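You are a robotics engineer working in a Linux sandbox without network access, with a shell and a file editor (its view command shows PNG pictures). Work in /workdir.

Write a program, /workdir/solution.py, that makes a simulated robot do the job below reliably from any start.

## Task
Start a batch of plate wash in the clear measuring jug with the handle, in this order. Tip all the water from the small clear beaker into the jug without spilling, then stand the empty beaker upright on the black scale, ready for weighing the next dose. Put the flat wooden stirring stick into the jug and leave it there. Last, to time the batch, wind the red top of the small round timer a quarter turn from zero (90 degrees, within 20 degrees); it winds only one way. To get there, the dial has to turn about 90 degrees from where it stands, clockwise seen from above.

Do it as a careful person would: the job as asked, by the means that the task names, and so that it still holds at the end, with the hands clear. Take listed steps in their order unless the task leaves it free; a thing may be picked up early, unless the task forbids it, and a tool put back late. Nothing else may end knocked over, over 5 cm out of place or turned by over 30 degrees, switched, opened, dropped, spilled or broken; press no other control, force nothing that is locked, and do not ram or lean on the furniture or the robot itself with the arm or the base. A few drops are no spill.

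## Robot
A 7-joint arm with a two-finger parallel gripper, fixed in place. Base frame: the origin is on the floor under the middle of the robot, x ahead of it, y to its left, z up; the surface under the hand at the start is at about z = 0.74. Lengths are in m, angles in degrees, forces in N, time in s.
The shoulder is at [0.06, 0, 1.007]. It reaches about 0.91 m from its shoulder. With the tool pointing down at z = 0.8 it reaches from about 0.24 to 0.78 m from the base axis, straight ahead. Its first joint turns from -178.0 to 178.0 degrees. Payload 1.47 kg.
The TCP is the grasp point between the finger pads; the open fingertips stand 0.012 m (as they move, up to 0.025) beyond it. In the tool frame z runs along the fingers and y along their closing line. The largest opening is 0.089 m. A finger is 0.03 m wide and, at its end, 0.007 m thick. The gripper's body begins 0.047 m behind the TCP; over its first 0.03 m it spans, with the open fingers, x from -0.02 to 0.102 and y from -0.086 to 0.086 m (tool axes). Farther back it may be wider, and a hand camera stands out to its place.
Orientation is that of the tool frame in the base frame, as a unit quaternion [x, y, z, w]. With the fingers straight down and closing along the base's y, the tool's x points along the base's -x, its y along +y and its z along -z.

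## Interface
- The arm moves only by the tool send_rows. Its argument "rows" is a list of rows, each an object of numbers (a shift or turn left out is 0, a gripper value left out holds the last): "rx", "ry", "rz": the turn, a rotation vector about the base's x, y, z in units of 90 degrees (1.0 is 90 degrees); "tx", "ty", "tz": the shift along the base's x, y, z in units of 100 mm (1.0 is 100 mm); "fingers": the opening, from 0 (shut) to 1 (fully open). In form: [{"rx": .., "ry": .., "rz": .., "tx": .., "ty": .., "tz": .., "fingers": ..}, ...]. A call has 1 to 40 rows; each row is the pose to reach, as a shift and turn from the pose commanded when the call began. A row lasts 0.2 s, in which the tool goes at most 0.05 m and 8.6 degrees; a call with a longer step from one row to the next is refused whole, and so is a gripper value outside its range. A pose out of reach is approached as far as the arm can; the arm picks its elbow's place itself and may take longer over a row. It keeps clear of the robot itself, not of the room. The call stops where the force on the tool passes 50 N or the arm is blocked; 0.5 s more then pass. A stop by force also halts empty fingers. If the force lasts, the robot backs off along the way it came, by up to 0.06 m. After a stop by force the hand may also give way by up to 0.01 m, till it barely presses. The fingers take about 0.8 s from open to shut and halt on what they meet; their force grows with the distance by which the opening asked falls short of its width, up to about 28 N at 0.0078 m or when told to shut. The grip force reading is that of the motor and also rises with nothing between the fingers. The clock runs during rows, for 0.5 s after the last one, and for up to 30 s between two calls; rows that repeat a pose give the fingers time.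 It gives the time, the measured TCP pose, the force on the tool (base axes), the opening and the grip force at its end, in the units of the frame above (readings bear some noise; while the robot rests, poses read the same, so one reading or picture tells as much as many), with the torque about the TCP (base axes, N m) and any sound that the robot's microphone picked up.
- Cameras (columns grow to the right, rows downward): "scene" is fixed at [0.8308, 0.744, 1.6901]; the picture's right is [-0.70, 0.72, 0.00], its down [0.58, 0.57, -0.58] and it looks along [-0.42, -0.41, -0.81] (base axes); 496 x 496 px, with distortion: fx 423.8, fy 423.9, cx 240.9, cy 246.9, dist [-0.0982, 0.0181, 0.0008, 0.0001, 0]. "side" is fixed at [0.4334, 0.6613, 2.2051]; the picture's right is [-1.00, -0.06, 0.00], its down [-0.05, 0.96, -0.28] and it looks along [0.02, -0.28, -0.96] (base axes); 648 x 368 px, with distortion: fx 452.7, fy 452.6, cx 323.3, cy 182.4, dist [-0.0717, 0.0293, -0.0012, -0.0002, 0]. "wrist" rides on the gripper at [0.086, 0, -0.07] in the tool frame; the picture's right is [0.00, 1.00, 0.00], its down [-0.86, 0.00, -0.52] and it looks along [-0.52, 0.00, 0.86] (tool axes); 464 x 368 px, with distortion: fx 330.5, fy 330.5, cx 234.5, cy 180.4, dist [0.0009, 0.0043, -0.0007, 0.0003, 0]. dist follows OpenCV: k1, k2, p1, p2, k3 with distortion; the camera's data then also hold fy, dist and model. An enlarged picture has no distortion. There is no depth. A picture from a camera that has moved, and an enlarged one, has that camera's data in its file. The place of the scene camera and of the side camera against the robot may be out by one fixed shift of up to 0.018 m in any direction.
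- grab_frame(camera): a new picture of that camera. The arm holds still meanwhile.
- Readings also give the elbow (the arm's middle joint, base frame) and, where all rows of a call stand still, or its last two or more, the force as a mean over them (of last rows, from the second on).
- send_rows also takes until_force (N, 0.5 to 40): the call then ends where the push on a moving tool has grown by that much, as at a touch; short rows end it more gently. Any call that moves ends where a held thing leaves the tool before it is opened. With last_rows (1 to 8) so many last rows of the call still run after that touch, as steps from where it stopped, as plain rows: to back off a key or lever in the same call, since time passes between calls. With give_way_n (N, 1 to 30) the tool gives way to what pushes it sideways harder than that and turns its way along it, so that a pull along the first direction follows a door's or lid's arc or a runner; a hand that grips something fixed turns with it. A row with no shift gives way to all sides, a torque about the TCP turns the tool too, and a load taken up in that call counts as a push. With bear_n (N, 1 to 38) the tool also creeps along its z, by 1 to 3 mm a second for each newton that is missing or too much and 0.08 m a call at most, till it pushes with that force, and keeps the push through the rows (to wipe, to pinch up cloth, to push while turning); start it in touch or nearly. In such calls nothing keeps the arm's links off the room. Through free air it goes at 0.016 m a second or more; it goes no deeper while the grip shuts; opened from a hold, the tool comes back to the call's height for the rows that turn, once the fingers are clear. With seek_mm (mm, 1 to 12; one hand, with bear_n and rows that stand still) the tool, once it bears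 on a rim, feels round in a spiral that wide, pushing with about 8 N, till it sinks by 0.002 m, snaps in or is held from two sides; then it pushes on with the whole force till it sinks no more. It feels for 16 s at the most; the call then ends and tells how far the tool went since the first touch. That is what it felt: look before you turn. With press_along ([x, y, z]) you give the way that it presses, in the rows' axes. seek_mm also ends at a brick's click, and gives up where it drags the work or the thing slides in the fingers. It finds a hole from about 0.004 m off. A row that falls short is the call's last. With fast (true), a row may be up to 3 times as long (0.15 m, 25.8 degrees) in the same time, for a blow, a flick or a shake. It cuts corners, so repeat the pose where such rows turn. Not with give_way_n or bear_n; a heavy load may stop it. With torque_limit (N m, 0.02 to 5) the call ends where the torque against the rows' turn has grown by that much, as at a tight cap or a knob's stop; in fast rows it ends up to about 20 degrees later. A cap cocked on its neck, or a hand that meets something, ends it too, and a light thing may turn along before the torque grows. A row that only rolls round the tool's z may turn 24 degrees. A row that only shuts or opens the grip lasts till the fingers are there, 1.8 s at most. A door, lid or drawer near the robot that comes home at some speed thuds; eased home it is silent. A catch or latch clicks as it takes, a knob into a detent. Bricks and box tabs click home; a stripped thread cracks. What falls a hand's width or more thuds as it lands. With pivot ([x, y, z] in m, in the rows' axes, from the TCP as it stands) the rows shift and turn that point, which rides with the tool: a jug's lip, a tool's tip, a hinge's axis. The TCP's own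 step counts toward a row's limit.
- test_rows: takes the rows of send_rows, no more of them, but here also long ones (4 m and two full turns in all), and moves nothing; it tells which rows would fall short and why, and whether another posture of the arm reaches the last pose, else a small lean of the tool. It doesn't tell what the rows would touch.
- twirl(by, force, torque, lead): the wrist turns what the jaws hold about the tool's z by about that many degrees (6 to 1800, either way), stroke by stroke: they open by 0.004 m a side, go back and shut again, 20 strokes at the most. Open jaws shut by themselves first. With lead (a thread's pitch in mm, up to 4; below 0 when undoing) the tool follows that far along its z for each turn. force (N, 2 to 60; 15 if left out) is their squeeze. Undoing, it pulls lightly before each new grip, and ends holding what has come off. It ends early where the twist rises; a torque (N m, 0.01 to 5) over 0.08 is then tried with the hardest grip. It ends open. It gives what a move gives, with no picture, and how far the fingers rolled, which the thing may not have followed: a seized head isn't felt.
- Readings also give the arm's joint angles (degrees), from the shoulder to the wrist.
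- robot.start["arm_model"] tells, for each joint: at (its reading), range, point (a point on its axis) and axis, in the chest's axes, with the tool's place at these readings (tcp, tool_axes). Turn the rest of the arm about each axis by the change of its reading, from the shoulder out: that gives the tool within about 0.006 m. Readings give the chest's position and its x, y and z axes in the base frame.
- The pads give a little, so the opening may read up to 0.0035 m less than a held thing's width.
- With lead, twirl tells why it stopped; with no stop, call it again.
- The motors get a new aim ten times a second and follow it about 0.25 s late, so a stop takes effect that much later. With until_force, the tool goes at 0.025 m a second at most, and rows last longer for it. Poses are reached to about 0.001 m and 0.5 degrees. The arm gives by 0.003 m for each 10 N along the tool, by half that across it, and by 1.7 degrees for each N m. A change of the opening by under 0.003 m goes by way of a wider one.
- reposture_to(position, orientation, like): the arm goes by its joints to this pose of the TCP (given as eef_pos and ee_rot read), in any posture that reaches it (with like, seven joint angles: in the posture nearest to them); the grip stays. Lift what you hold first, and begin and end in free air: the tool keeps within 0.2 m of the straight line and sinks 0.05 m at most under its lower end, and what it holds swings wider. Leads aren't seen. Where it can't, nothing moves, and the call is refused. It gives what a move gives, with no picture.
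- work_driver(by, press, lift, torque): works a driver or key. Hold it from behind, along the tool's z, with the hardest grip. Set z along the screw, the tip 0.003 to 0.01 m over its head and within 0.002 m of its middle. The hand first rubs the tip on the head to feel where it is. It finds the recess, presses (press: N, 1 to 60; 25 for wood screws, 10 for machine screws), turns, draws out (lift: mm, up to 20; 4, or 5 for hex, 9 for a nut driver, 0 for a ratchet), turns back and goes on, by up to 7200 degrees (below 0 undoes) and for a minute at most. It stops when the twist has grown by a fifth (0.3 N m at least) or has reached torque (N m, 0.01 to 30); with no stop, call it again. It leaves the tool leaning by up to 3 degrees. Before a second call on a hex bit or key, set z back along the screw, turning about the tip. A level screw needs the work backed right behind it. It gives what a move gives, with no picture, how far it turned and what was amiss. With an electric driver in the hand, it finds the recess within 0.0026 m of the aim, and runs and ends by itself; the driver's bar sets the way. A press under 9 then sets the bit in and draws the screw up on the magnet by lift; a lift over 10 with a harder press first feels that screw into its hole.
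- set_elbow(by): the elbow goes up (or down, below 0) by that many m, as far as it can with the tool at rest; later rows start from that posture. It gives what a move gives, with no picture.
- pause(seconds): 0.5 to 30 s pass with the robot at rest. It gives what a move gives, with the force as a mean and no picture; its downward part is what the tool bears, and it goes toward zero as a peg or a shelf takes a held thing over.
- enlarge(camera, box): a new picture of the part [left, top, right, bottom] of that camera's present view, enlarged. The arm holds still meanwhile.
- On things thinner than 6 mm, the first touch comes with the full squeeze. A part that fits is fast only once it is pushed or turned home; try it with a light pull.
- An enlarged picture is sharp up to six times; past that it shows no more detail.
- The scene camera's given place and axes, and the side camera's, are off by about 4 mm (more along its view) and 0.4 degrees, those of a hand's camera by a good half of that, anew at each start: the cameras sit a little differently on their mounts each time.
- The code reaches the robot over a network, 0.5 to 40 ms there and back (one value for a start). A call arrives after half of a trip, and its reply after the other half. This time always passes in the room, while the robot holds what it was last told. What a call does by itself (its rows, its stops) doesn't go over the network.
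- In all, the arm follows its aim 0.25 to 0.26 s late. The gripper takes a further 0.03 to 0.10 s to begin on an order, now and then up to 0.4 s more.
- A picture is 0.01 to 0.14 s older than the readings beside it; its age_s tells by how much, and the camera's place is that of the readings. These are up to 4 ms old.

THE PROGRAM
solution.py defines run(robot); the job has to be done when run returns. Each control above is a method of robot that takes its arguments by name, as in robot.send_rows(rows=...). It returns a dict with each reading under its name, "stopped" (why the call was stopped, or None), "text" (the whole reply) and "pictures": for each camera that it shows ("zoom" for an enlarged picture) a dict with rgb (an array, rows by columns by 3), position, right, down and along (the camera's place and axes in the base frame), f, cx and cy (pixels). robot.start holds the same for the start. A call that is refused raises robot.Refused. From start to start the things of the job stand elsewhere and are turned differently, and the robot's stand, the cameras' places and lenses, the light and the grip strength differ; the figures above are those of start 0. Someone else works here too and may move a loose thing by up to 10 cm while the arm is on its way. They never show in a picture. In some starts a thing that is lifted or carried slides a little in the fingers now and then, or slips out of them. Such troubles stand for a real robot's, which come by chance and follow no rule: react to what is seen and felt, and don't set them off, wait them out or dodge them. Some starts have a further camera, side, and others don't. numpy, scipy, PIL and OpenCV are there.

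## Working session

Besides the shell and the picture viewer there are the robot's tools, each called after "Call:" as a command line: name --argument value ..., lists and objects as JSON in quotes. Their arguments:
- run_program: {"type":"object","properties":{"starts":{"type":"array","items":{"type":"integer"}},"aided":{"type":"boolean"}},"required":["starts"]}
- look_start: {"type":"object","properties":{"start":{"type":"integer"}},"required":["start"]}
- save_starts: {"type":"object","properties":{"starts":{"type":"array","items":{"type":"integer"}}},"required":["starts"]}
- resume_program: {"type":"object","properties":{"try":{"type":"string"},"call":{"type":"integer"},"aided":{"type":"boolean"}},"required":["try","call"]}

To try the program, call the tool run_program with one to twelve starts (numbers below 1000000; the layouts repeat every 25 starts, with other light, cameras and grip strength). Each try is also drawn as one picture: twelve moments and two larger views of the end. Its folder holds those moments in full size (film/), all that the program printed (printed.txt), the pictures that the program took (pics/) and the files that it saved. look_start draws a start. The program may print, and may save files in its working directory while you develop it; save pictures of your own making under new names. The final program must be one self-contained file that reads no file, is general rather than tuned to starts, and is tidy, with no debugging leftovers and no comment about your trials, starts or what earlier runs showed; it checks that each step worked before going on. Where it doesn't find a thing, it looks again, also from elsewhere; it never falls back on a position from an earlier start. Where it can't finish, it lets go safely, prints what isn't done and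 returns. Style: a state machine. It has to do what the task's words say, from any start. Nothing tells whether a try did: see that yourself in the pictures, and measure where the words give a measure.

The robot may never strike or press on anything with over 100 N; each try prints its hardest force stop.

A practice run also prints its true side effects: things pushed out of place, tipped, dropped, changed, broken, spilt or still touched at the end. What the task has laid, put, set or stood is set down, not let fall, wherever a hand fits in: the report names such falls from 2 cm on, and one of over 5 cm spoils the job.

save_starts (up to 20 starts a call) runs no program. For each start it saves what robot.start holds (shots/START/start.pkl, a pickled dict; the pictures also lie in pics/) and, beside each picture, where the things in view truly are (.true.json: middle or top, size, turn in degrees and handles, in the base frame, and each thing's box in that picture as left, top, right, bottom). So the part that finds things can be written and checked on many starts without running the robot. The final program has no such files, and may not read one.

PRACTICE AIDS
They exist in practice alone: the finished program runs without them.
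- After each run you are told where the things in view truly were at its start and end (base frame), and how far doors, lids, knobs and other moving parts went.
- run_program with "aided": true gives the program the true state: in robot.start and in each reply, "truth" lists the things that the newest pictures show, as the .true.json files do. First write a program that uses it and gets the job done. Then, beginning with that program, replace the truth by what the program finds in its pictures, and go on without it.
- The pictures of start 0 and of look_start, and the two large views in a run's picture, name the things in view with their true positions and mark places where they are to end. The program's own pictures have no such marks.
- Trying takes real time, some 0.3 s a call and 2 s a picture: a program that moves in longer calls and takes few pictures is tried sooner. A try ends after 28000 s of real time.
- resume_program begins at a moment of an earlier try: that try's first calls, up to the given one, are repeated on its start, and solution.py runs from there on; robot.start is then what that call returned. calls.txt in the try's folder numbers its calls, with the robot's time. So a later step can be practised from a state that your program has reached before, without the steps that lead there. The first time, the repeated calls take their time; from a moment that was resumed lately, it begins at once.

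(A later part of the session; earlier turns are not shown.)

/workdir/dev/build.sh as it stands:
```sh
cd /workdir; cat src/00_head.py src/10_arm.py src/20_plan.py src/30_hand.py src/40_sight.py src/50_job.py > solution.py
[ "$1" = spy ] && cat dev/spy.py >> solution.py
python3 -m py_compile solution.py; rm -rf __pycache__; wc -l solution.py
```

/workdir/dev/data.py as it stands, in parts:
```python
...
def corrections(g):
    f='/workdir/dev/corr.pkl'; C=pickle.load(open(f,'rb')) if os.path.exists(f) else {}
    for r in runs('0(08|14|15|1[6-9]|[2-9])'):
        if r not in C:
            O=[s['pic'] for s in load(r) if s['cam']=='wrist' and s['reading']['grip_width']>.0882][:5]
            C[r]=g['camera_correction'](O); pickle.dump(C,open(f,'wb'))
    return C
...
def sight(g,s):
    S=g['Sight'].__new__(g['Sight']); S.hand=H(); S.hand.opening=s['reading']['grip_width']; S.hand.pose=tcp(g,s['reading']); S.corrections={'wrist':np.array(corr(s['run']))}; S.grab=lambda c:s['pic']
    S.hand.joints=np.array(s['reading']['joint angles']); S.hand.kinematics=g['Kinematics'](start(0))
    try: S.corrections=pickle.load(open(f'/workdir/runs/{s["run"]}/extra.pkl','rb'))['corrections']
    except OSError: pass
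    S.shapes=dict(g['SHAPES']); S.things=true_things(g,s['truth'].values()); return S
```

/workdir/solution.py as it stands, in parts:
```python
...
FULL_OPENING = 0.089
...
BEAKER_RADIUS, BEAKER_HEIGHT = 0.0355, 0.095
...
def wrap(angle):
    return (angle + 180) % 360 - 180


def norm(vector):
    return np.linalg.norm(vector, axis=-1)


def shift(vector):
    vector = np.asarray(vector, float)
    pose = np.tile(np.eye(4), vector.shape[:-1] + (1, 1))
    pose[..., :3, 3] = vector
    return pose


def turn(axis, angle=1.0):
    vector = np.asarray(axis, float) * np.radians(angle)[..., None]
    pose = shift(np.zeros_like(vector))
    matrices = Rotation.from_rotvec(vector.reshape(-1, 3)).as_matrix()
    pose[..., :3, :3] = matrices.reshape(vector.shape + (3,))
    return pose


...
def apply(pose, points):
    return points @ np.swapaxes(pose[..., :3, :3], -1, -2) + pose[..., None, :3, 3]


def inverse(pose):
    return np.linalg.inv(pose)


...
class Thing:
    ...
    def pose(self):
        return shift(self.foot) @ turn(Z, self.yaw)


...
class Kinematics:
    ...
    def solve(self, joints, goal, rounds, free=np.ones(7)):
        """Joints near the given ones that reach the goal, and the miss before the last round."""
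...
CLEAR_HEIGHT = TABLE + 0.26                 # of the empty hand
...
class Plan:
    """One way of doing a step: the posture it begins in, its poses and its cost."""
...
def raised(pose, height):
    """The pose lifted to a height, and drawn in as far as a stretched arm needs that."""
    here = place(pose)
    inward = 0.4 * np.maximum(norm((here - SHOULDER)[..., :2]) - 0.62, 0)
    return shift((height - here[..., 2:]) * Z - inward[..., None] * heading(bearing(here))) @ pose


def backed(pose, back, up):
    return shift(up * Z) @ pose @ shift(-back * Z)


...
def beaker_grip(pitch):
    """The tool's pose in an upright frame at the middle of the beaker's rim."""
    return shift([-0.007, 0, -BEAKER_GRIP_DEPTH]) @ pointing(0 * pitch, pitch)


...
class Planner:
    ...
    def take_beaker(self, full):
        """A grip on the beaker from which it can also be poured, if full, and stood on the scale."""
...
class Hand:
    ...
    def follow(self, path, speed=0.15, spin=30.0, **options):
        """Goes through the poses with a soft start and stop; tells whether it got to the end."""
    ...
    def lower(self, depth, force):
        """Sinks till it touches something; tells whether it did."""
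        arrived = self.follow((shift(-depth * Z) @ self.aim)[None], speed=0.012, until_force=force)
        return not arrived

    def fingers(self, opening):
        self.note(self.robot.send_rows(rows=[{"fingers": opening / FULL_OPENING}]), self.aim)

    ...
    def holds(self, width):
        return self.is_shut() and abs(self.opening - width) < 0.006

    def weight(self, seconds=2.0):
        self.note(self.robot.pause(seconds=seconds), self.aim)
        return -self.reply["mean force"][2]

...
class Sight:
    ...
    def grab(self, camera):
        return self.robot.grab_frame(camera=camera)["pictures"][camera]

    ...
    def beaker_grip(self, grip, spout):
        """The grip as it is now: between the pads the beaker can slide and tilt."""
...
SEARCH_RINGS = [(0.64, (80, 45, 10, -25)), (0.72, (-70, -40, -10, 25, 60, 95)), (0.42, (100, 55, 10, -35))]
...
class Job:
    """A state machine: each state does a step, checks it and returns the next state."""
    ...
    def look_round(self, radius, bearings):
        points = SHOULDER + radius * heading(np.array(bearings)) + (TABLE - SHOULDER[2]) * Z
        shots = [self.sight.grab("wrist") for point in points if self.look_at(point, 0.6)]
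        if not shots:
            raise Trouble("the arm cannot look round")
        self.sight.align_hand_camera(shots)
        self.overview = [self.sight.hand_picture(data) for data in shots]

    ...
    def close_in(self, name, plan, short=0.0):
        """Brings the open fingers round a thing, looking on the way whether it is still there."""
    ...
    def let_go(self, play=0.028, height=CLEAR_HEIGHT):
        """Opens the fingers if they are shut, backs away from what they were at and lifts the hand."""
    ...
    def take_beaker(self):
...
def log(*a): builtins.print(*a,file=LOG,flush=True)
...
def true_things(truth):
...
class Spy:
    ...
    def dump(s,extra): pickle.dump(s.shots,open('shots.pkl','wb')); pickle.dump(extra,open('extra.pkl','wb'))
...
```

Call:
run_program --starts '[5,30,2,27,8,1,9]' --aided true

```text
start 5: the program ran to its end; ended at 345 s after 142 calls; force stops 0; side effects: none; picture: runs/029_start5/film.png
truly, at the start (base frame, m): lab beaker middle [0.43, 0.008, 0.787], turned 98.0 degrees; measuring jug middle [0.603, 0.232, 0.812], turned -73.0 degrees; bench scale pan top [0.62, 0.0, 0.758], turned -90.0 degrees; stirring stick middle [0.408, 0.298, 0.742], turned 63.0 degrees; dial middle [0.373, -0.243, 0.788], turned to 0.0 degrees (shut 0.0, open 355.0)
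truly, at the end (base frame, m): lab beaker middle [0.424, 0.012, 0.787], turned 100.0 degrees; measuring jug middle [0.603, 0.232, 0.812], turned -73.0 degrees; bench scale pan top [0.62, 0.0, 0.758], turned -90.0 degrees; stirring stick middle [0.408, 0.298, 0.742], turned 63.0 degrees; dial middle [0.373, -0.243, 0.788], turned to 0.0 degrees (shut 0.0, open 355.0); bench scale tare button middle [0.516, -0.055, 0.759], slid to -0.0 (shut 0.0, open 0.002); bench scale middle [0.602, 0.0, 0.749], turned -90.0 degrees; timer middle [0.373, -0.243, 0.757], turned -48.0 degrees
truly, parts that move: dial turns from 0 (shut) to 355 (open) degrees: 0 at the start, 0 to 0 on the way, 0 at the end; bench scale tare button slides from 0 (shut) to 2 (open) mm: -0 at the start, -0 to -0 on the way, -0 at the end
MOVED 37 lab beaker [0.43, 0.008, 0.788] [0.427, 0.014, 0.787] 98.0 89.0 0

start 30: the program ran to its end; ended at 374 s after 151 calls; force stops 0; side effects: none; picture: runs/029_start30/film.png
truly, at the start (base frame, m): lab beaker middle [0.43, 0.008, 0.787], turned 98.0 degrees; measuring jug middle [0.603, 0.232, 0.812], turned -73.0 degrees; bench scale pan top [0.62, 0.0, 0.758], turned -90.0 degrees; stirring stick middle [0.408, 0.298, 0.742], turned 63.0 degrees; dial middle [0.373, -0.243, 0.788], turned to 0.0 degrees (shut 0.0, open 355.0)
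truly, at the end (base frame, m): lab beaker middle [0.425, 0.012, 0.787], turned 96.0 degrees; measuring jug middle [0.603, 0.232, 0.812], turned -73.0 degrees; bench scale pan top [0.62, 0.0, 0.758], turned -90.0 degrees; stirring stick middle [0.408, 0.298, 0.742], turned 63.0 degrees; dial middle [0.373, -0.243, 0.788], turned to 0.0 degrees (shut 0.0, open 355.0); bench scale tare button middle [0.516, -0.055, 0.759], slid to -0.0 (shut 0.0, open 0.002); bench scale middle [0.602, 0.0, 0.749], turned -90.0 degrees; timer middle [0.373, -0.243, 0.757], turned -48.0 degrees
truly, parts that move: dial turns from 0 (shut) to 355 (open) degrees: 0 at the start, 0 to 0 on the way, 0 at the end; bench scale tare button slides from 0 (shut) to 2 (open) mm: -0 at the start, -0 to -0 on the way, -0 at the end

start 2: the program ran to its end; ended at 368 s after 152 calls; force stops 0; side effects: none; picture: runs/029_start2/film.png
truly, at the start (base frame, m): lab beaker middle [0.525, 0.022, 0.787], turned -14.0 degrees; measuring jug middle [0.803, 0.302, 0.812], turned -43.0 degrees; bench scale pan top [0.721, 0.0, 0.758], turned -90.0 degrees; stirring stick middle [0.419, 0.196, 0.742], turned 76.0 degrees; dial middle [0.439, -0.28, 0.788], turned to 0.0 degrees (shut 0.0, open 355.0)
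truly, at the end (base frame, m): lab beaker middle [0.532, 0.021, 0.787], turned -4.0 degrees; measuring jug middle [0.803, 0.302, 0.812], turned -43.0 degrees; bench scale pan top [0.721, 0.0, 0.758], turned -90.0 degrees; stirring stick middle [0.419, 0.196, 0.742], turned 76.0 degrees; dial middle [0.439, -0.28, 0.788], turned to 0.0 degrees (shut 0.0, open 355.0); bench scale tare button middle [0.617, -0.055, 0.759], slid to -0.0 (shut 0.0, open 0.002); bench scale middle [0.703, 0.0, 0.749], turned -90.0 degrees; timer middle [0.439, -0.28, 0.757], turned 131.0 degrees; plate cleaner cap middle [0.923, -0.25, 0.971], turned -75.0 degrees; plate cleaner flip lid middle [0.952, -0.242, 0.994], turned to 125.0 degrees (shut 0.0, open 140.0)
truly, parts that move: dial turns from 0 (shut) to 355 (open) degrees: 0 at the start, 0 to 0 on the way, 0 at the end; bench scale tare button slides from 0 (shut) to 2 (open) mm: -0 at the start, -0 to -0 on the way, -0 at the end; plate cleaner flip lid turns from 0 (shut) to 140 (open) degrees: 125 at the start, 125 to 125 on the way, 125 at the end

start 27: the program ran to its end; ended at 369 s after 151 calls; force stops 0; side effects: none; picture: runs/029_start27/film.png
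truly, at the start (base frame, m): lab beaker middle [0.525, 0.022, 0.787], turned -14.0 degrees; measuring jug middle [0.803, 0.302, 0.812], turned -43.0 degrees; bench scale pan top [0.721, 0.0, 0.758], turned -90.0 degrees; stirring stick middle [0.419, 0.196, 0.742], turned 76.0 degrees; dial middle [0.439, -0.28, 0.788], turned to 0.0 degrees (shut 0.0, open 355.0)
truly, at the end (base frame, m): lab beaker middle [0.516, 0.025, 0.787], turned -3.0 degrees; measuring jug middle [0.803, 0.302, 0.812], turned -43.0 degrees; bench scale pan top [0.721, 0.0, 0.758], turned -90.0 degrees; stirring stick middle [0.419, 0.196, 0.742], turned 76.0 degrees; dial middle [0.439, -0.28, 0.788], turned to 0.0 degrees (shut 0.0, open 355.0); bench scale tare button middle [0.617, -0.055, 0.759], slid to -0.0 (shut 0.0, open 0.002); bench scale middle [0.703, 0.0, 0.749], turned -90.0 degrees; timer middle [0.439, -0.28, 0.757], turned 131.0 degrees; plate cleaner cap middle [0.923, -0.25, 0.971], turned -75.0 degrees
truly, parts that move: dial turns from 0 (shut) to 355 (open) degrees: 0 at the start, 0 to 0 on the way, 0 at the end; bench scale tare button slides from 0 (shut) to 2 (open) mm: -0 at the start, -0 to -0 on the way, -0 at the end

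start 8: the program ran to its end; ended at 341 s after 141 calls; force stops 0; side effects: none; picture: runs/029_start8/film.png
truly, at the start (base frame, m): lab beaker middle [0.585, 0.045, 0.787], turned -120.0 degrees; measuring jug middle [0.914, 0.202, 0.812], turned 152.0 degrees; bench scale pan top [0.768, -0.109, 0.758], turned -90.0 degrees; stirring stick middle [0.41, 0.31, 0.742], turned -46.0 degrees; dial middle [0.649, -0.33, 0.788], turned to 0.0 degrees (shut 0.0, open 355.0)
truly, at the end (base frame, m): lab beaker middle [0.597, 0.013, 0.787], turned -87.0 degrees; measuring jug middle [0.914, 0.202, 0.812], turned 152.0 degrees; bench scale pan top [0.768, -0.109, 0.758], turned -90.0 degrees; stirring stick middle [0.41, 0.31, 0.742], turned -46.0 degrees; dial middle [0.649, -0.33, 0.788], turned to 0.0 degrees (shut 0.0, open 355.0); bench scale middle [0.75, -0.109, 0.749], turned -90.0 degrees; bench scale tare button middle [0.664, -0.164, 0.759], slid to -0.0 (shut 0.0, open 0.002)
truly, parts that move: dial turns from 0 (shut) to 355 (open) degrees: 0 at the start, 0 to 0 on the way, 0 at the end; bench scale tare button slides from 0 (shut) to 2 (open) mm: -0 at the start, -0 to -0 on the way, -0 at the end
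MOVED 137 lab beaker [0.593, 0.037, 0.787] [0.597, 0.013, 0.787] -103.0 -87.0 0

start 1: the program ran to its end; ended at 366 s after 151 calls; force stops 0; side effects: none; picture: runs/029_start1/film.png
truly, at the start (base frame, m): lab beaker middle [0.505, 0.009, 0.787], turned 110.0 degrees; measuring jug middle [0.723, 0.421, 0.812], turned -8.0 degrees; bench scale pan top [0.768, 0.02, 0.758], turned -90.0 degrees; stirring stick middle [0.493, 0.238, 0.742], turned 27.0 degrees; dial middle [0.744, -0.14, 0.788], turned to 0.0 degrees (shut 0.0, open 355.0)
truly, at the end (base frame, m): lab beaker middle [0.504, 0.006, 0.787], turned 109.0 degrees; measuring jug middle [0.723, 0.421, 0.812], turned -8.0 degrees; bench scale pan top [0.768, 0.02, 0.758], turned -90.0 degrees; stirring stick middle [0.493, 0.238, 0.742], turned 27.0 degrees; dial middle [0.744, -0.14, 0.788], turned to 0.0 degrees (shut 0.0, open 355.0); bench scale tare button middle [0.664, -0.035, 0.759], slid to -0.0 (shut 0.0, open 0.002); bench scale middle [0.75, 0.02, 0.749], turned -90.0 degrees; timer middle [0.744, -0.14, 0.757], turned -82.0 degrees
truly, parts that move: dial turns from 0 (shut) to 355 (open) degrees: 0 at the start, 0 to 0 on the way, 0 at the end; bench scale tare button slides from 0 (shut) to 2 (open) mm: -0 at the start, -0 to -0 on the way, -0 at the end

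start 9: the program ran to its end; ended at 383 s after 151 calls; force stops 0; side effects: none; picture: runs/029_start9/film.png
truly, at the start (base frame, m): lab beaker middle [0.527, -0.026, 0.787], turned 3.0 degrees; measuring jug middle [0.67, 0.366, 0.812], turned 14.0 degrees; bench scale pan top [0.768, 0.118, 0.758], turned -90.0 degrees; stirring stick middle [0.406, 0.311, 0.742], turned -29.0 degrees; dial middle [0.387, 0.122, 0.788], turned to 0.0 degrees (shut 0.0, open 355.0)
truly, at the end (base frame, m): lab beaker middle [0.526, -0.014, 0.787], turned -5.0 degrees; measuring jug middle [0.67, 0.366, 0.812], turned 14.0 degrees; bench scale pan top [0.768, 0.118, 0.758], turned -90.0 degrees; stirring stick middle [0.406, 0.311, 0.742], turned -29.0 degrees; dial middle [0.387, 0.122, 0.788], turned to 0.0 degrees (shut 0.0, open 355.0); bench scale tare button middle [0.664, 0.063, 0.759], slid to -0.0 (shut 0.0, open 0.002); timer middle [0.387, 0.122, 0.757], turned 98.0 degrees; bench scale middle [0.75, 0.118, 0.749], turned -90.0 degrees; plate cleaner cap middle [0.97, -0.132, 0.971], turned -75.0 degrees
truly, parts that move: dial turns from 0 (shut) to 355 (open) degrees: 0 at the start, 0 to 0 on the way, 0 at the end; bench scale tare button slides from 0 (shut) to 2 (open) mm: -0 at the start, -0 to -0 on the way, -0 at the end
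```

```bash
cd /workdir; for d in runs/029*; do echo == $d; grep CYC $d/log.txt | cut -c5-; done
```

```text
== runs/029_start1
pitch 30 spout%30 15 w 68.3 f 27: 
pitch 30 spout%30 0 w 70.5 f 28: 
pitch 30 spout%30 7 w 69.9 f 28: 
pitch 30 spout%30 14 w 68.0 f 10: 
pitch 30 spout%30 29 w 70.5 f 14: 
pitch 30 spout%30 7 w 69.2 f 14: 
== runs/029_start2
pitch 30 spout%30 15 w 68.2 f 27: 3[d5 y0 w0.0]
pitch 30 spout%30 29 w 70.4 f 27: 
pitch 30 spout%30 6 w 70.0 f 28: 4[d2 y5 w-1.0] 6[d4 y4 w-0.8]
pitch 30 spout%30 15 w 68.2 f 9: 0[d22 y0 w0.3] 1[d3 y0 w0.0] 3[d4 y0 w0.0]
pitch 30 spout%30 29 w 70.4 f 11: 2[d4 y-3 w-0.4]
pitch 30 spout%30 7 w 69.5 f 10: 2[d3 y4 w-0.6] 3[d2 y3 w-0.8] 4[d3 y1 w0.0] 5[d12 y0 w0.2] 7[d9 y0 w0.0] 8[d6 y0 w0.0] 9[d5 y0 w0.0]
== runs/029_start27
pitch 30 spout%30 15 w 68.2 f 28: 0[d8 y0 w0.0]
pitch 30 spout%30 30 w 70.3 f 28: 9[d5 y-3 w0.0]
pitch 30 spout%30 8 w 69.4 f 28: 2[d4 y7 w-1.6] 6[d4 y0 w0.0]
pitch 30 spout%30 15 w 68.0 f 11: 
pitch 30 spout%30 30 w 70.2 f 10: 
pitch 30 spout%30 7 w 69.7 f 10: 0[d2 y5 w-1.0] 1[d4 y3 w-0.8] 4[d6 y0 w0.4]
== runs/029_start30
pitch 40 spout%30 15 w 68.0 f 25: 
pitch 40 spout%30 29 w 69.9 f 25: 
pitch 40 spout%30 7 w 69.7 f 25: 
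pitch 40 spout%30 15 w 67.9 f 10: 
pitch 40 spout%30 29 w 70.1 f 12: 
pitch 40 spout%30 7 w 69.5 f 12: 
== runs/029_start5
pitch 40 spout%30 15 w 67.8 f 28: 4[d3 y0 w0.0]
pitch 40 spout%30 30 w 70.3 f 28: 0 LOST stopped in row 9: 
pitch 40 spout%30 7 w 69.5 f 28: 5[d1 y5 w-0.7] 7[d3 y3 w-0.9] 8[d4 y0 w0.0]
pitch 40 spout%30 15 w 68.0 f 14: 6[d4 y0 w0.0] 7[d3 y0 w0.0]
pitch 40 spout%30 30 w 70.1 f 14: 3[d5 y-2 w0.4] 7[d3 y-4 w-0.4]
pitch 40 spout%30 7 w 69.5 f 14: 0[d1 y3 w-0.5] 1[d2 y5 w-1.0] 9[d4 y0 w0.0]
== runs/029_start8
pitch 20 spout%30 16 w 67.7 f 28: 
pitch 20 spout%30 1 w 70.4 f 27: 
pitch 20 spout%30 8 w 69.6 f 27: 4[d1 y3 w-0.8] 8[d3 y4 w-0.9]
pitch 20 spout%30 16 w 68.1 f 14: 1[d8 y-1 w0.4]
pitch 20 spout%30 1 w 70.5 f 14: 6[d3 y3 w0.0]
pitch 20 spout%30 8 w 69.5 f 14: 0 LOST stopped in row 10:
== runs/029_start9
pitch 40 spout%30 14 w 67.9 f 22: 
pitch 40 spout%30 29 w 70.7 f 22: 
pitch 40 spout%30 6 w 70.2 f 22: 
pitch 30 spout%30 14 w 70.8 f 13: 
pitch 30 spout%30 28 w 70.3 f 9: 
pitch 30 spout%30 5 w 70.0 f 9: 
```

```bash
cd /workdir && cat > dev/cycle.py <<'EOF'

def run(robot):
    spy=Spy(robot); job=Job(spy); hand=job.hand
    def truth(): return spy.truth['lab beaker']
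    def refresh():
        for c in ('scene','side'): spy.grab_frame(camera=c)
        job.things.update(true_things(spy.truth.values()))
    def state():
        t=truth(); return np.array([*(apply(inverse(hand.pose),np.array([t['centre']]))[0]*1000),t['tilt'],t['yaw'],hand.opening*1000])
    hand.fingers(FULL_OPENING)
    for k in range(10):
        refresh()
        if truth()['tilt']>20: break
        b=job.things['beaker']
        grasp=shift(b.foot+BEAKER_HEIGHT*Z)@turn(Z,75.)@beaker_grip(np.array(40.))
        near=backed(grasp,.04,.04); hover=raised(near,CLEAR_HEIGHT)
        j,_=hand.kinematics.solve(np.array([-33.,-14,0,135,47,83,-126]),hover,10)
        plan=Plan(0,j,dict(near=near,grasp=grasp))
        try: job.close_in('beaker',plan)
        except Trouble as e: log('CYC trouble',e); job.let_go(); continue
        hand.fingers(0)
        g=hand.aim; az=np.degrees(np.arctan2(g[1,2],g[0,2])); s=state(); ev=[]
        head='spout %.0f rel %s w %.1f f %.0f:'%(wrap(truth()['yaw']+180-az),s[:3].round(),hand.opening*1000,hand.reply['gripper_force'])
        for i in range(4):
            ok=hand.follow((shift((.183 if i%2==0 else .03)*Z)@g)[None],speed=.08); n=state(); c=n-s; s=n
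            if not ok: ev.append('%d LOST %s'%(i,hand.reply['stopped'][:18])); break
            if norm(c[:3])>2.6 or abs(c[4])>1.5 or abs(c[5])>.25: ev.append('%d[d%.0f y%.0f w%.1f]'%(i,norm(c[:3]),c[4],c[5]))
        log('CYC',head,' '.join(ev))
        if ok: hand.lower(.05,2); hand.fingers(FULL_OPENING)
        else: hand.weight()
        job.let_go()
EOF
sh dev/build.sh spy && cat dev/cycle.py >> solution.py
```

```text
1524 solution.py
```

Call:
run_program --starts '[5,1005,30,55,80]' --aided true

```text
start 5: the program ran to its end; ended at 325 s after 178 calls; force stops 0; side effects: none; picture: runs/030_start5/film.png
truly, at the start (base frame, m): lab beaker middle [0.43, 0.008, 0.787], turned 98.0 degrees; measuring jug middle [0.603, 0.232, 0.812], turned -73.0 degrees; bench scale pan top [0.62, 0.0, 0.758], turned -90.0 degrees; stirring stick middle [0.408, 0.298, 0.742], turned 63.0 degrees; dial middle [0.373, -0.243, 0.788], turned to 0.0 degrees (shut 0.0, open 355.0)
truly, at the end (base frame, m): lab beaker middle [0.439, 0.022, 0.787], turned 87.0 degrees; measuring jug middle [0.603, 0.232, 0.812], turned -73.0 degrees; bench scale pan top [0.62, 0.0, 0.758], turned -90.0 degrees; stirring stick middle [0.408, 0.298, 0.742], turned 63.0 degrees; dial middle [0.373, -0.243, 0.788], turned to 0.0 degrees (shut 0.0, open 355.0); bench scale tare button middle [0.516, -0.055, 0.759], slid to -0.0 (shut 0.0, open 0.002); bench scale middle [0.602, 0.0, 0.749], turned -90.0 degrees; timer middle [0.373, -0.243, 0.757], turned -48.0 degrees
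truly, parts that move: dial turns from 0 (shut) to 355 (open) degrees: 0 at the start, 0 to 0 on the way, 0 at the end; bench scale tare button slides from 0 (shut) to 2 (open) mm: -0 at the start, -0 to -0 on the way, -0 at the end
MOVED 47 lab beaker [0.433, 0.008, 0.787] [0.433, 0.008, 0.933] 92.0 90.0 0
MOVED 48 lab beaker [0.433, 0.008, 0.933] [0.434, 0.009, 0.787] 90.0 90.0 0
MOVED 137 lab beaker [0.435, 0.01, 0.787] [0.438, 0.021, 0.787] 91.0 85.0 0

start 1005: the program ran to its end; ended at 344 s after 181 calls; force stops 0; side effects: none; picture: runs/030_start1005/film.png
truly, at the start (base frame, m): lab beaker middle [0.43, 0.008, 0.787], turned 98.0 degrees; measuring jug middle [0.603, 0.232, 0.812], turned -73.0 degrees; bench scale pan top [0.62, 0.0, 0.758], turned -90.0 degrees; stirring stick middle [0.408, 0.298, 0.742], turned 63.0 degrees; dial middle [0.373, -0.243, 0.788], turned to 0.0 degrees (shut 0.0, open 355.0); timer middle [0.373, -0.243, 0.757], turned -48.0 degrees; bench scale tare button middle [0.516, -0.055, 0.759], slid to -0.0 (shut 0.0, open 0.002)
truly, at the end (base frame, m): lab beaker middle [0.394, 0.031, 0.787], turned 90.0 degrees; measuring jug middle [0.603, 0.232, 0.812], turned -73.0 degrees; bench scale pan top [0.62, 0.0, 0.758], turned -90.0 degrees; stirring stick middle [0.408, 0.298, 0.742], turned 63.0 degrees; dial middle [0.373, -0.243, 0.788], turned to 0.0 degrees (shut 0.0, open 355.0); bench scale tare button middle [0.516, -0.055, 0.759], slid to -0.0 (shut 0.0, open 0.002); bench scale middle [0.602, 0.0, 0.749], turned -90.0 degrees; timer middle [0.373, -0.243, 0.757], turned -48.0 degrees
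truly, parts that move: dial turns from 0 (shut) to 355 (open) degrees: 0 at the start, 0 to 0 on the way, 0 at the end; bench scale tare button slides from 0 (shut) to 2 (open) mm: -0 at the start, -0 to -0 on the way, -0 at the end

start 30: the program ran to its end; ended at 346 s after 181 calls; force stops 0; side effects: none; picture: runs/030_start30/film.png
truly, at the start (base frame, m): lab beaker middle [0.43, 0.008, 0.787], turned 98.0 degrees; measuring jug middle [0.603, 0.232, 0.812], turned -73.0 degrees; bench scale pan top [0.62, 0.0, 0.758], turned -90.0 degrees; stirring stick middle [0.408, 0.298, 0.742], turned 63.0 degrees; dial middle [0.373, -0.243, 0.788], turned to 0.0 degrees (shut 0.0, open 355.0)
truly, at the end (base frame, m): lab beaker middle [0.431, 0.014, 0.787], turned 98.0 degrees; measuring jug middle [0.603, 0.232, 0.812], turned -73.0 degrees; bench scale pan top [0.62, 0.0, 0.758], turned -90.0 degrees; stirring stick middle [0.408, 0.298, 0.742], turned 63.0 degrees; dial middle [0.373, -0.243, 0.788], turned to 0.0 degrees (shut 0.0, open 355.0); bench scale tare button middle [0.516, -0.055, 0.759], slid to -0.0 (shut 0.0, open 0.002); bench scale middle [0.602, 0.0, 0.749], turned -90.0 degrees; timer middle [0.373, -0.243, 0.757], turned -48.0 degrees
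truly, parts that move: dial turns from 0 (shut) to 355 (open) degrees: 0 at the start, 0 to 0 on the way, 0 at the end; bench scale tare button slides from 0 (shut) to 2 (open) mm: -0 at the start, -0 to -0 on the way, -0 at the end

start 55: the program ran to its end; ended at 343 s after 181 calls; force stops 0; side effects: none; picture: runs/030_start55/film.png
truly, at the start (base frame, m): lab beaker middle [0.43, 0.008, 0.787], turned 98.0 degrees; measuring jug middle [0.603, 0.232, 0.812], turned -73.0 degrees; bench scale pan top [0.62, 0.0, 0.758], turned -90.0 degrees; stirring stick middle [0.408, 0.298, 0.742], turned 63.0 degrees; dial middle [0.373, -0.243, 0.788], turned to 0.0 degrees (shut 0.0, open 355.0); timer middle [0.373, -0.243, 0.757], turned -48.0 degrees
truly, at the end (base frame, m): lab beaker middle [0.422, 0.012, 0.787], turned 100.0 degrees; measuring jug middle [0.603, 0.232, 0.812], turned -73.0 degrees; bench scale pan top [0.62, 0.0, 0.758], turned -90.0 degrees; stirring stick middle [0.408, 0.298, 0.742], turned 63.0 degrees; dial middle [0.373, -0.243, 0.788], turned to 0.0 degrees (shut 0.0, open 355.0); bench scale tare button middle [0.516, -0.055, 0.759], slid to -0.0 (shut 0.0, open 0.002); bench scale middle [0.602, 0.0, 0.749], turned -90.0 degrees; timer middle [0.373, -0.243, 0.757], turned -48.0 degrees
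truly, parts that move: dial turns from 0 (shut) to 355 (open) degrees: 0 at the start, 0 to 0 on the way, 0 at the end; bench scale tare button slides from 0 (shut) to 2 (open) mm: -0 at the start, -0 to -0 on the way, -0 at the end

start 80: the program ran to its end; ended at 346 s after 181 calls; force stops 0; side effects: none; picture: runs/030_start80/film.png
truly, at the start (base frame, m): lab beaker middle [0.43, 0.008, 0.787], turned 98.0 degrees; measuring jug middle [0.603, 0.232, 0.812], turned -73.0 degrees; bench scale pan top [0.62, 0.0, 0.758], turned -90.0 degrees; stirring stick middle [0.408, 0.298, 0.742], turned 63.0 degrees; dial middle [0.373, -0.243, 0.788], turned to 0.0 degrees (shut 0.0, open 355.0)
truly, at the end (base frame, m): lab beaker middle [0.416, 0.018, 0.787], turned 103.0 degrees; measuring jug middle [0.603, 0.232, 0.812], turned -73.0 degrees; bench scale pan top [0.62, 0.0, 0.758], turned -90.0 degrees; stirring stick middle [0.408, 0.298, 0.742], turned 63.0 degrees; dial middle [0.373, -0.243, 0.788], turned to 0.0 degrees (shut 0.0, open 355.0); bench scale tare button middle [0.516, -0.055, 0.759], slid to -0.0 (shut 0.0, open 0.002); bench scale middle [0.602, 0.0, 0.749], turned -90.0 degrees; timer middle [0.373, -0.243, 0.757], turned -48.0 degrees
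truly, parts that move: dial turns from 0 (shut) to 355 (open) degrees: 0 at the start, 0 to 0 on the way, 0 at the end; bench scale tare button slides from 0 (shut) to 2 (open) mm: -0 at the start, -0 to -0 on the way, -0 at the end
```

```bash
cd /workdir; for d in runs/030*; do echo == $d; grep CYC $d/log.txt | cut -c5-; done
```

```text
== runs/030_start1005
spout -156 rel [-15.   0.  19.] w 69.6 f 28: 
spout -159 rel [-13.   1.  18.] w 69.1 f 28: 0[d1 y-4 w-0.5]
spout -164 rel [-14.   1.  18.] w 68.2 f 28: 
spout -164 rel [-14.   1.  18.] w 68.2 f 28: 0[d4 y-1 w0.0] 1[d6 y0 w0.0]
spout -164 rel [-14.   1.  18.] w 67.8 f 28: 1[d5 y-1 w0.0] 3[d6 y0 w0.0]
spout -157 rel [-13.   1.  18.] w 69.5 f 28: 
spout -156 rel [-13.   0.  17.] w 69.8 f 27: 
spout -156 rel [-13.   1.  19.] w 70.0 f 28: 1[d2 y-3 w-0.9]
spout -160 rel [-14.   1.  18.] w 69.1 f 27: 1[d2 y-4 w-1.2] 3[d3 y-1 w0.0]
spout -165 rel [-13.   1.  18.] w 68.1 f 28: 
== runs/030_start30
spout -157 rel [-14.   1.  18.] w 69.8 f 25: 
spout -157 rel [-15.   1.  17.] w 69.7 f 24: 
spout -157 rel [-14.   1.  16.] w 69.5 f 25: 
spout -157 rel [-14.   1.  17.] w 69.5 f 25: 
spout -157 rel [-15.   0.  17.] w 69.6 f 25: 
spout -157 rel [-13.   0.  19.] w 69.5 f 25: 
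spout -157 rel [-14.   0.  16.] w 69.5 f 24: 
spout -157 rel [-14.   0.  18.] w 69.5 f 25: 
spout -157 rel [-13.   1.  18.] w 69.4 f 25: 
spout -157 rel [-12.   1.  18.] w 69.7 f 25: 
== runs/030_start5
spout -157 rel [-14.   1.  18.] w 69.5 f 28: 1[d1 y-4 w-0.6]
spout -162 rel [-13.   0.  18.] w 68.8 f 28: 
spout -163 rel [-14.   0.  18.] w 68.6 f 28: 0[d38 y-2 w0.0] 3[d3 y0 w0.0]
spout -165 rel [-13.   1.  18.] w 67.9 f 28: 2[d5 y0 w0.0] 3[d3 y0 w0.0]
spout -165 rel [-14.   1.  18.] w 68.0 f 27: 2[d5 y0 w0.0]
spout -165 rel [-15.   0.  17.] w 68.0 f 28: 
spout -165 rel [-14.   1.  19.] w 68.2 f 28: 3[d5 y0 w0.0]
spout -164 rel [-13.   0.  18.] w 68.0 f 28: 0 LOST stopped in row 9: 
spout -170 rel [-14.  -0.  18.] w 68.9 f 27: 3[d1 y2 w-0.4]
spout -168 rel [-13.  -0.  18.] w 68.3 f 28: 
== runs/030_start55
spout -157 rel [-15.   1.  16.] w 69.5 f 22: 
spout -156 rel [-15.   1.  17.] w 69.6 f 22: 
spout -156 rel [-15.   0.  16.] w 69.7 f 22: 
spout -156 rel [-14.   1.  18.] w 69.9 f 21: 
spout -156 rel [-14.   0.  18.] w 70.0 f 21: 
spout -155 rel [-16.   0.  17.] w 70.3 f 22: 
spout -155 rel [-15.   1.  17.] w 69.8 f 22: 
spout -155 rel [-14.   0.  17.] w 70.0 f 23: 
spout -155 rel [-15.   1.  16.] w 70.1 f 21: 
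spout -155 rel [-14.   1.  19.] w 69.9 f 22: 
== runs/030_start80
spout -157 rel [-15.   0.  16.] w 69.8 f 27: 
spout -156 rel [-15.   1.  17.] w 69.7 f 28: 
spout -156 rel [-16.   1.  16.] w 70.0 f 28: 
spout -155 rel [-15.   0.  17.] w 69.9 f 28: 
spout -154 rel [-15.   1.  17.] w 70.3 f 28: 
spout -154 rel [-16.   0.  16.] w 70.1 f 27: 
spout -154 rel [-15.   1.  16.] w 70.0 f 28: 
spout -153 rel [-15.   1.  16.] w 70.0 f 28: 
spout -153 rel [-15.   0.  17.] w 69.9 f 28: 
spout -152 rel [-16.   1.  16.] w 70.1 f 28: 
```

```bash
cd /workdir && cat > dev/cycle.py <<'EOF'

def run(robot):
    spy=Spy(robot); job=Job(spy); hand=job.hand; data=[]
    def truth(): return spy.truth['lab beaker']
    def refresh():
        for c in ('scene','side'): spy.grab_frame(camera=c)
        job.things.update(true_things(spy.truth.values()))
    def state():
        t=truth(); return np.array([*(apply(inverse(hand.pose),np.array([t['centre']]))[0]*1000),t['tilt'],t['yaw'],hand.opening*1000])
    hand.fingers(FULL_OPENING); refresh(); job.look_round(*SEARCH_RINGS[0])
    plan0=None
    try:
      for k in range(16):
        refresh()
        if truth()['tilt']>20: break
        b=job.things['beaker']
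        if k%4==0: plan0=job.planner.take_beaker(True); b0=b
        M=shift(b.foot-b0.foot)
        plan=Plan(0,plan0.joints,{n:M@p for n,p in plan0.poses.items()})
        up=[0.012,0.022,0.032][k] if k<3 else 0.
        try: job.close_in('beaker',plan,up)
        except Trouble as e: log('CYC trouble',e); job.let_go(); continue
        hand.fingers(0)
        beaker=job.things['beaker']
        az=np.degrees(np.arctan2(hand.pose[1,2],hand.pose[0,2]))
        rim=shift(beaker.foot+(BEAKER_HEIGHT+up)*Z)@turn(Z,az); grip=inverse(rim)@hand.pose
        g=hand.aim; s=state(); ev=[]
        for i,h in enumerate([.06,.183] if not up else [.04]):
            ok=hand.follow((shift(h*Z)@g)[None],speed=.08); n=state(); c=n-s; s=n
            if not ok: ev.append('%d LOST %s'%(i,hand.reply['stopped'][:18])); break
            if norm(c[:3])>2.6 or abs(c[4])>1.5 or abs(c[5])>.25: ev.append('%d[d%.0f y%.0f w%.1f]'%(i,norm(c[:3]),c[4],c[5]))
            if i==0 and (k<5 or ev):
                data.append(dict(pic=job.sight.grab('wrist'),pose=hand.pose,grip=grip,spout=wrap(beaker.yaw+180-az),truth=truth(),opening=hand.opening,corr=job.sight.corrections['wrist']))
        if ev: log('CYC',k,' '.join(ev))
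        if ok and hand.holds(.071):
            hand.follow((shift(.04*Z)@g)[None],speed=.08) if not up and norm(c[:3])<10 else None
            hand.lower(.2,2); hand.fingers(FULL_OPENING)
        else: hand.weight()
        job.let_go()
    finally: pickle.dump(data,open('held.pkl','wb'))
EOF
sh dev/build.sh spy && cat dev/cycle.py >> solution.py
```

```text
1524 solution.py
```

Call:
run_program --starts '[5,2,8,27,1004,7,22,17]' --aided true

```text
start 5: the program ran to its end; ended at 485 s after 278 calls; force stops 0; side effects: none; picture: runs/031_start5/film.png
truly, at the start (base frame, m): lab beaker middle [0.43, 0.008, 0.787], turned 98.0 degrees; measuring jug middle [0.603, 0.232, 0.812], turned -73.0 degrees; bench scale pan top [0.62, 0.0, 0.758], turned -90.0 degrees; stirring stick middle [0.408, 0.298, 0.742], turned 63.0 degrees; dial middle [0.373, -0.243, 0.788], turned to 0.0 degrees (shut 0.0, open 355.0)
truly, at the end (base frame, m): lab beaker middle [0.403, -0.012, 0.787], turned 108.0 degrees; measuring jug middle [0.603, 0.232, 0.812], turned -73.0 degrees; bench scale pan top [0.62, 0.0, 0.758], turned -90.0 degrees; stirring stick middle [0.408, 0.298, 0.742], turned 63.0 degrees; dial middle [0.373, -0.243, 0.788], turned to 0.0 degrees (shut 0.0, open 355.0); bench scale tare button middle [0.516, -0.055, 0.759], slid to -0.0 (shut 0.0, open 0.002); bench scale middle [0.602, 0.0, 0.749], turned -90.0 degrees; timer middle [0.373, -0.243, 0.757], turned -48.0 degrees
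truly, parts that move: dial turns from 0 (shut) to 355 (open) degrees: 0 at the start, 0 to 0 on the way, 0 at the end; plate cleaner flip lid turns from 0 (shut) to 140 (open) degrees: 125 at the start, 125 to 125 on the way, 125 at the end; bench scale tare button slides from 0 (shut) to 2 (open) mm: -0 at the start, -0 to -0 on the way, -0 at the end
MOVED 53 lab beaker [0.43, 0.008, 0.787] [0.415, 0.012, 0.787] 98.0 99.0 0
MOVED 238 lab beaker [0.408, 0.009, 0.787] [0.405, -0.012, 0.787] 107.0 114.0 0

start 2: the program ran to its end; ended at 489 s after 285 calls; force stops 0; side effects: none; picture: runs/031_start2/film.png
truly, at the start (base frame, m): lab beaker middle [0.525, 0.022, 0.787], turned -14.0 degrees; measuring jug middle [0.803, 0.302, 0.812], turned -43.0 degrees; bench scale pan top [0.721, 0.0, 0.758], turned -90.0 degrees; stirring stick middle [0.419, 0.196, 0.742], turned 76.0 degrees; dial middle [0.439, -0.28, 0.788], turned to 0.0 degrees (shut 0.0, open 355.0)
truly, at the end (base frame, m): lab beaker middle [0.51, 0.02, 0.787], turned -12.0 degrees; measuring jug middle [0.803, 0.302, 0.812], turned -43.0 degrees; bench scale pan top [0.721, 0.0, 0.758], turned -90.0 degrees; stirring stick middle [0.419, 0.196, 0.742], turned 76.0 degrees; dial middle [0.439, -0.28, 0.788], turned to 0.0 degrees (shut 0.0, open 355.0); bench scale tare button middle [0.617, -0.055, 0.759], slid to -0.0 (shut 0.0, open 0.002); bench scale middle [0.703, 0.0, 0.749], turned -90.0 degrees; timer middle [0.439, -0.28, 0.757], turned 131.0 degrees; plate cleaner cap middle [0.923, -0.25, 0.971], turned -75.0 degrees
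truly, parts that move: dial turns from 0 (shut) to 355 (open) degrees: 0 at the start, 0 to 0 on the way, 0 at the end; bench scale tare button slides from 0 (shut) to 2 (open) mm: -0 at the start, -0 to -0 on the way, -0 at the end; plate cleaner flip lid turns from 0 (shut) to 140 (open) degrees: 125 at the start, 125 to 125 on the way, 125 at the end
MOVED 175 lab beaker [0.517, 0.021, 0.787] [0.515, 0.023, 0.809] -11.0 -13.0 0
MOVED 177 lab beaker [0.515, 0.023, 0.809] [0.515, 0.023, 0.932] -13.0 -13.0 0
MOVED 178 lab beaker [0.515, 0.023, 0.932] [0.516, 0.022, 0.789] -13.0 -13.0 0

start 8: the program ran to its end; ended at 491 s after 282 calls; force stops 0; side effects: none; picture: runs/031_start8/film.png
truly, at the start (base frame, m): lab beaker middle [0.585, 0.045, 0.787], turned -120.0 degrees; measuring jug middle [0.914, 0.202, 0.812], turned 152.0 degrees; bench scale pan top [0.768, -0.109, 0.758], turned -90.0 degrees; stirring stick middle [0.41, 0.31, 0.742], turned -46.0 degrees; dial middle [0.649, -0.33, 0.788], turned to 0.0 degrees (shut 0.0, open 355.0)
truly, at the end (base frame, m): lab beaker middle [0.586, 0.038, 0.787], turned -117.0 degrees; measuring jug middle [0.914, 0.202, 0.812], turned 152.0 degrees; bench scale pan top [0.768, -0.109, 0.758], turned -90.0 degrees; stirring stick middle [0.41, 0.31, 0.742], turned -46.0 degrees; dial middle [0.649, -0.33, 0.788], turned to 0.0 degrees (shut 0.0, open 355.0); bench scale middle [0.75, -0.109, 0.749], turned -90.0 degrees; bench scale tare button middle [0.664, -0.164, 0.759], slid to -0.0 (shut 0.0, open 0.002)
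truly, parts that move: dial turns from 0 (shut) to 355 (open) degrees: 0 at the start, 0 to 0 on the way, 0 at the end; bench scale tare button slides from 0 (shut) to 2 (open) mm: -0 at the start, -0 to -0 on the way, -0 at the end

start 27: the program ran to its end; ended at 176 s after 113 calls; force stops 0; side effects: beaker tipped; spilled 119 ml or g; something was spilt; picture: runs/031_start27/film.png
truly, at the start (base frame, m): lab beaker middle [0.525, 0.022, 0.787], turned -14.0 degrees; measuring jug middle [0.803, 0.302, 0.812], turned -43.0 degrees; bench scale pan top [0.721, 0.0, 0.758], turned -90.0 degrees; stirring stick middle [0.419, 0.196, 0.742], turned 76.0 degrees; dial middle [0.439, -0.28, 0.788], turned to 0.0 degrees (shut 0.0, open 355.0)
truly, at the end (base frame, m): lab beaker middle [0.485, 0.107, 0.773], turned 0.0 degrees; measuring jug middle [0.803, 0.302, 0.812], turned -43.0 degrees; bench scale pan top [0.721, 0.0, 0.758], turned -90.0 degrees; stirring stick middle [0.419, 0.196, 0.742], turned 76.0 degrees; dial middle [0.439, -0.28, 0.788], turned to 0.0 degrees (shut 0.0, open 355.0); bench scale middle [0.703, 0.0, 0.749], turned -90.0 degrees; timer middle [0.439, -0.28, 0.757], turned 131.0 degrees; plate cleaner cap middle [0.923, -0.25, 0.971], turned -75.0 degrees
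truly, parts that move: dial turns from 0 (shut) to 355 (open) degrees: 0 at the start, 0 to 0 on the way, 0 at the end; plate cleaner flip lid turns from 0 (shut) to 140 (open) degrees: 125 at the start, 125 to 125 on the way, 125 at the end; bench scale tare button slides from 0 (shut) to 2 (open) mm: -0 at the start, -0 to -0 on the way, -0 at the end
MOVED 106 lab beaker [0.524, 0.016, 0.847] [0.493, 0.108, 0.774] -12.0 1.0 89
MOVED 107 lab beaker [0.493, 0.108, 0.774] [0.485, 0.107, 0.773] 1.0 0.0 89

start 1004: the program ran to its end; ended at 491 s after 282 calls; force stops 0; side effects: something was spilt; picture: runs/031_start1004/film.png
truly, at the start (base frame, m): lab beaker middle [0.522, 0.105, 0.787], turned -166.0 degrees; measuring jug middle [0.575, 0.281, 0.812], turned 143.0 degrees; bench scale pan top [0.678, -0.05, 0.758], turned -90.0 degrees; stirring stick middle [0.415, -0.005, 0.742], turned -73.0 degrees; dial middle [0.446, -0.28, 0.788], turned to 0.0 degrees (shut 0.0, open 355.0)
truly, at the end (base frame, m): lab beaker middle [0.529, 0.127, 0.787], turned -180.0 degrees; measuring jug middle [0.575, 0.281, 0.812], turned 143.0 degrees; bench scale pan top [0.678, -0.05, 0.758], turned -90.0 degrees; stirring stick middle [0.415, -0.005, 0.742], turned -73.0 degrees; dial middle [0.446, -0.28, 0.788], turned to 0.0 degrees (shut 0.0, open 355.0); bench scale tare button middle [0.574, -0.105, 0.759], slid to -0.0 (shut 0.0, open 0.002); bench scale middle [0.66, -0.05, 0.749], turned -90.0 degrees
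truly, parts that move: dial turns from 0 (shut) to 355 (open) degrees: 0 at the start, 0 to 0 on the way, 0 at the end; plate cleaner flip lid turns from 0 (shut) to 140 (open) degrees: 125 at the start, 125 to 125 on the way, 125 at the end; bench scale tare button slides from 0 (shut) to 2 (open) mm: -0 at the start, -0 to -0 on the way, -0 at the end
MOVED 140 lab beaker [0.513, 0.111, 0.848] [0.529, 0.129, 0.787] -157.0 -173.0 0

start 7: the program ran to its end; ended at 486 s after 285 calls; force stops 0; side effects: none; picture: runs/031_start7/film.png
truly, at the start (base frame, m): lab beaker middle [0.498, 0.143, 0.787], turned 80.0 degrees; measuring jug middle [0.77, 0.462, 0.812], turned 112.0 degrees; bench scale pan top [0.687, 0.0, 0.758], turned -90.0 degrees; stirring stick middle [0.575, 0.412, 0.742], turned 85.0 degrees; dial middle [0.392, -0.074, 0.788], turned to 0.0 degrees (shut 0.0, open 355.0)
truly, at the end (base frame, m): lab beaker middle [0.485, 0.122, 0.787], turned 61.0 degrees; measuring jug middle [0.77, 0.462, 0.812], turned 112.0 degrees; bench scale pan top [0.687, 0.0, 0.758], turned -90.0 degrees; stirring stick middle [0.575, 0.412, 0.742], turned 85.0 degrees; dial middle [0.392, -0.074, 0.788], turned to 0.0 degrees (shut 0.0, open 355.0); timer middle [0.392, -0.074, 0.757], turned 88.0 degrees; bench scale tare button middle [0.583, -0.055, 0.759], slid to -0.0 (shut 0.0, open 0.002); bench scale middle [0.669, 0.0, 0.749], turned -90.0 degrees
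truly, parts that move: dial turns from 0 (shut) to 355 (open) degrees: 0 at the start, 0 to 0 on the way, 0 at the end; bench scale tare button slides from 0 (shut) to 2 (open) mm: -0 at the start, -0 to -0 on the way, -0 at the end; plate cleaner flip lid turns from 0 (shut) to 140 (open) degrees: 125 at the start, 125 to 125 on the way, 125 at the end
MOVED 244 lab beaker [0.488, 0.133, 0.787] [0.488, 0.123, 0.791] 73.0 65.0 3
MOVED 246 lab beaker [0.488, 0.121, 0.789] [0.484, 0.122, 0.787] 63.0 60.0 0

start 22: the program ran to its end; ended at 486 s after 281 calls; force stops 0; side effects: none; picture: runs/031_start22/film.png
truly, at the start (base frame, m): lab beaker middle [0.635, 0.208, 0.787], turned -171.0 degrees; measuring jug middle [0.757, 0.398, 0.812], turned 69.0 degrees; bench scale pan top [0.818, 0.04, 0.758], turned -90.0 degrees; stirring stick middle [0.492, 0.171, 0.742], turned -127.0 degrees; dial middle [0.435, -0.081, 0.788], turned to 0.0 degrees (shut 0.0, open 355.0)
truly, at the end (base frame, m): lab beaker middle [0.652, 0.204, 0.787], turned -157.0 degrees; measuring jug middle [0.757, 0.398, 0.812], turned 69.0 degrees; bench scale pan top [0.818, 0.04, 0.758], turned -90.0 degrees; stirring stick middle [0.492, 0.171, 0.742], turned -127.0 degrees; dial middle [0.435, -0.081, 0.788], turned to 0.0 degrees (shut 0.0, open 355.0); bench scale tare button middle [0.714, -0.015, 0.759], slid to -0.0 (shut 0.0, open 0.002); bench scale middle [0.8, 0.04, 0.749], turned -90.0 degrees; timer middle [0.435, -0.081, 0.757], turned -75.0 degrees
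truly, parts that move: dial turns from 0 (shut) to 355 (open) degrees: 0 at the start, 0 to 0 on the way, 0 at the end; bench scale tare button slides from 0 (shut) to 2 (open) mm: -0 at the start, -0 to -0 on the way, -0 at the end
MOVED 122 lab beaker [0.634, 0.209, 0.787] [0.639, 0.203, 0.787] -175.0 -172.0 0
MOVED 156 lab beaker [0.638, 0.204, 0.847] [0.657, 0.2, 0.787] -172.0 -156.0 0

start 17: the program ran to its end; ended at 323 s after 196 calls; force stops 0; side effects: beaker tipped; spilled 118 ml or g; something was spilt; picture: runs/031_start17/film.png
truly, at the start (base frame, m): lab beaker middle [0.58, 0.3, 0.787], turned 59.0 degrees; measuring jug middle [0.496, 0.696, 0.812], turned 172.0 degrees; bench scale pan top [0.746, 0.463, 0.758], turned -45.0 degrees; stirring stick middle [0.236, 0.393, 0.742], turned 116.0 degrees; dial middle [0.827, 0.287, 0.788], turned to 0.0 degrees (shut 0.0, open 355.0)
truly, at the end (base frame, m): lab beaker middle [0.561, 0.197, 0.773], turned -26.0 degrees; measuring jug middle [0.496, 0.696, 0.812], turned 172.0 degrees; bench scale pan top [0.746, 0.463, 0.758], turned -45.0 degrees; stirring stick middle [0.236, 0.393, 0.742], turned 116.0 degrees; dial middle [0.827, 0.287, 0.788], turned to 0.0 degrees (shut 0.0, open 355.0); bench scale tare button middle [0.711, 0.351, 0.759], slid to -0.0 (shut 0.0, open 0.002); bench scale middle [0.733, 0.45, 0.749], turned -45.0 degrees; timer middle [0.827, 0.287, 0.757], turned 31.0 degrees
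truly, parts that move: dial turns from 0 (shut) to 355 (open) degrees: 0 at the start, 0 to 0 on the way, 0 at the end; bench scale tare button slides from 0 (shut) to 2 (open) mm: -0 at the start, -0 to -0 on the way, -0 at the end
MOVED 173 lab beaker [0.577, 0.299, 0.787] [0.587, 0.273, 0.787] 55.0 56.0 0
MOVED 189 lab beaker [0.587, 0.273, 0.848] [0.579, 0.188, 0.774] 55.0 -27.0 89
MOVED 190 lab beaker [0.579, 0.188, 0.774] [0.562, 0.197, 0.774] -27.0 -26.0 89
```

```bash
cd /workdir; for d in runs/031*; do echo == $d; grep CYC $d/log.txt | cut -c5- | tr '\n' ';'; echo; done
```

```text
== runs/031_start1004
7 1 LOST stopped in row 8: ;14 1[d2 y-3 w-0.5];
== runs/031_start17
2 0[d3 y-2 w-0.7];9 0 LOST stopped in row 6: ;10 1 LOST stopped in row 10:;
== runs/031_start2
9 0[d40 y-2 w0.8];
== runs/031_start22
1 0 LOST stopped in row 5: ;5 1[d7 y-5 w-1.3];6 0 LOST stopped in row 6: ;8 1 LOST stopped in row 8: ;12 1[d3 y0 w0.0];
== runs/031_start27
5 1 LOST stopped in row 8: ;
== runs/031_start5
2 0 LOST stopped in row 5: ;12 0 LOST stopped in row 6: ;13 0 LOST stopped in row 6: ;14 0[d1 y-5 w-1.4];
== runs/031_start7
6 1[d2 y-2 w0.0];13 0[d57 y-8 w-9.2] 1 LOST stopped in row 3: ;
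== runs/031_start8
6 1[d1 y3 w-0.9];
```

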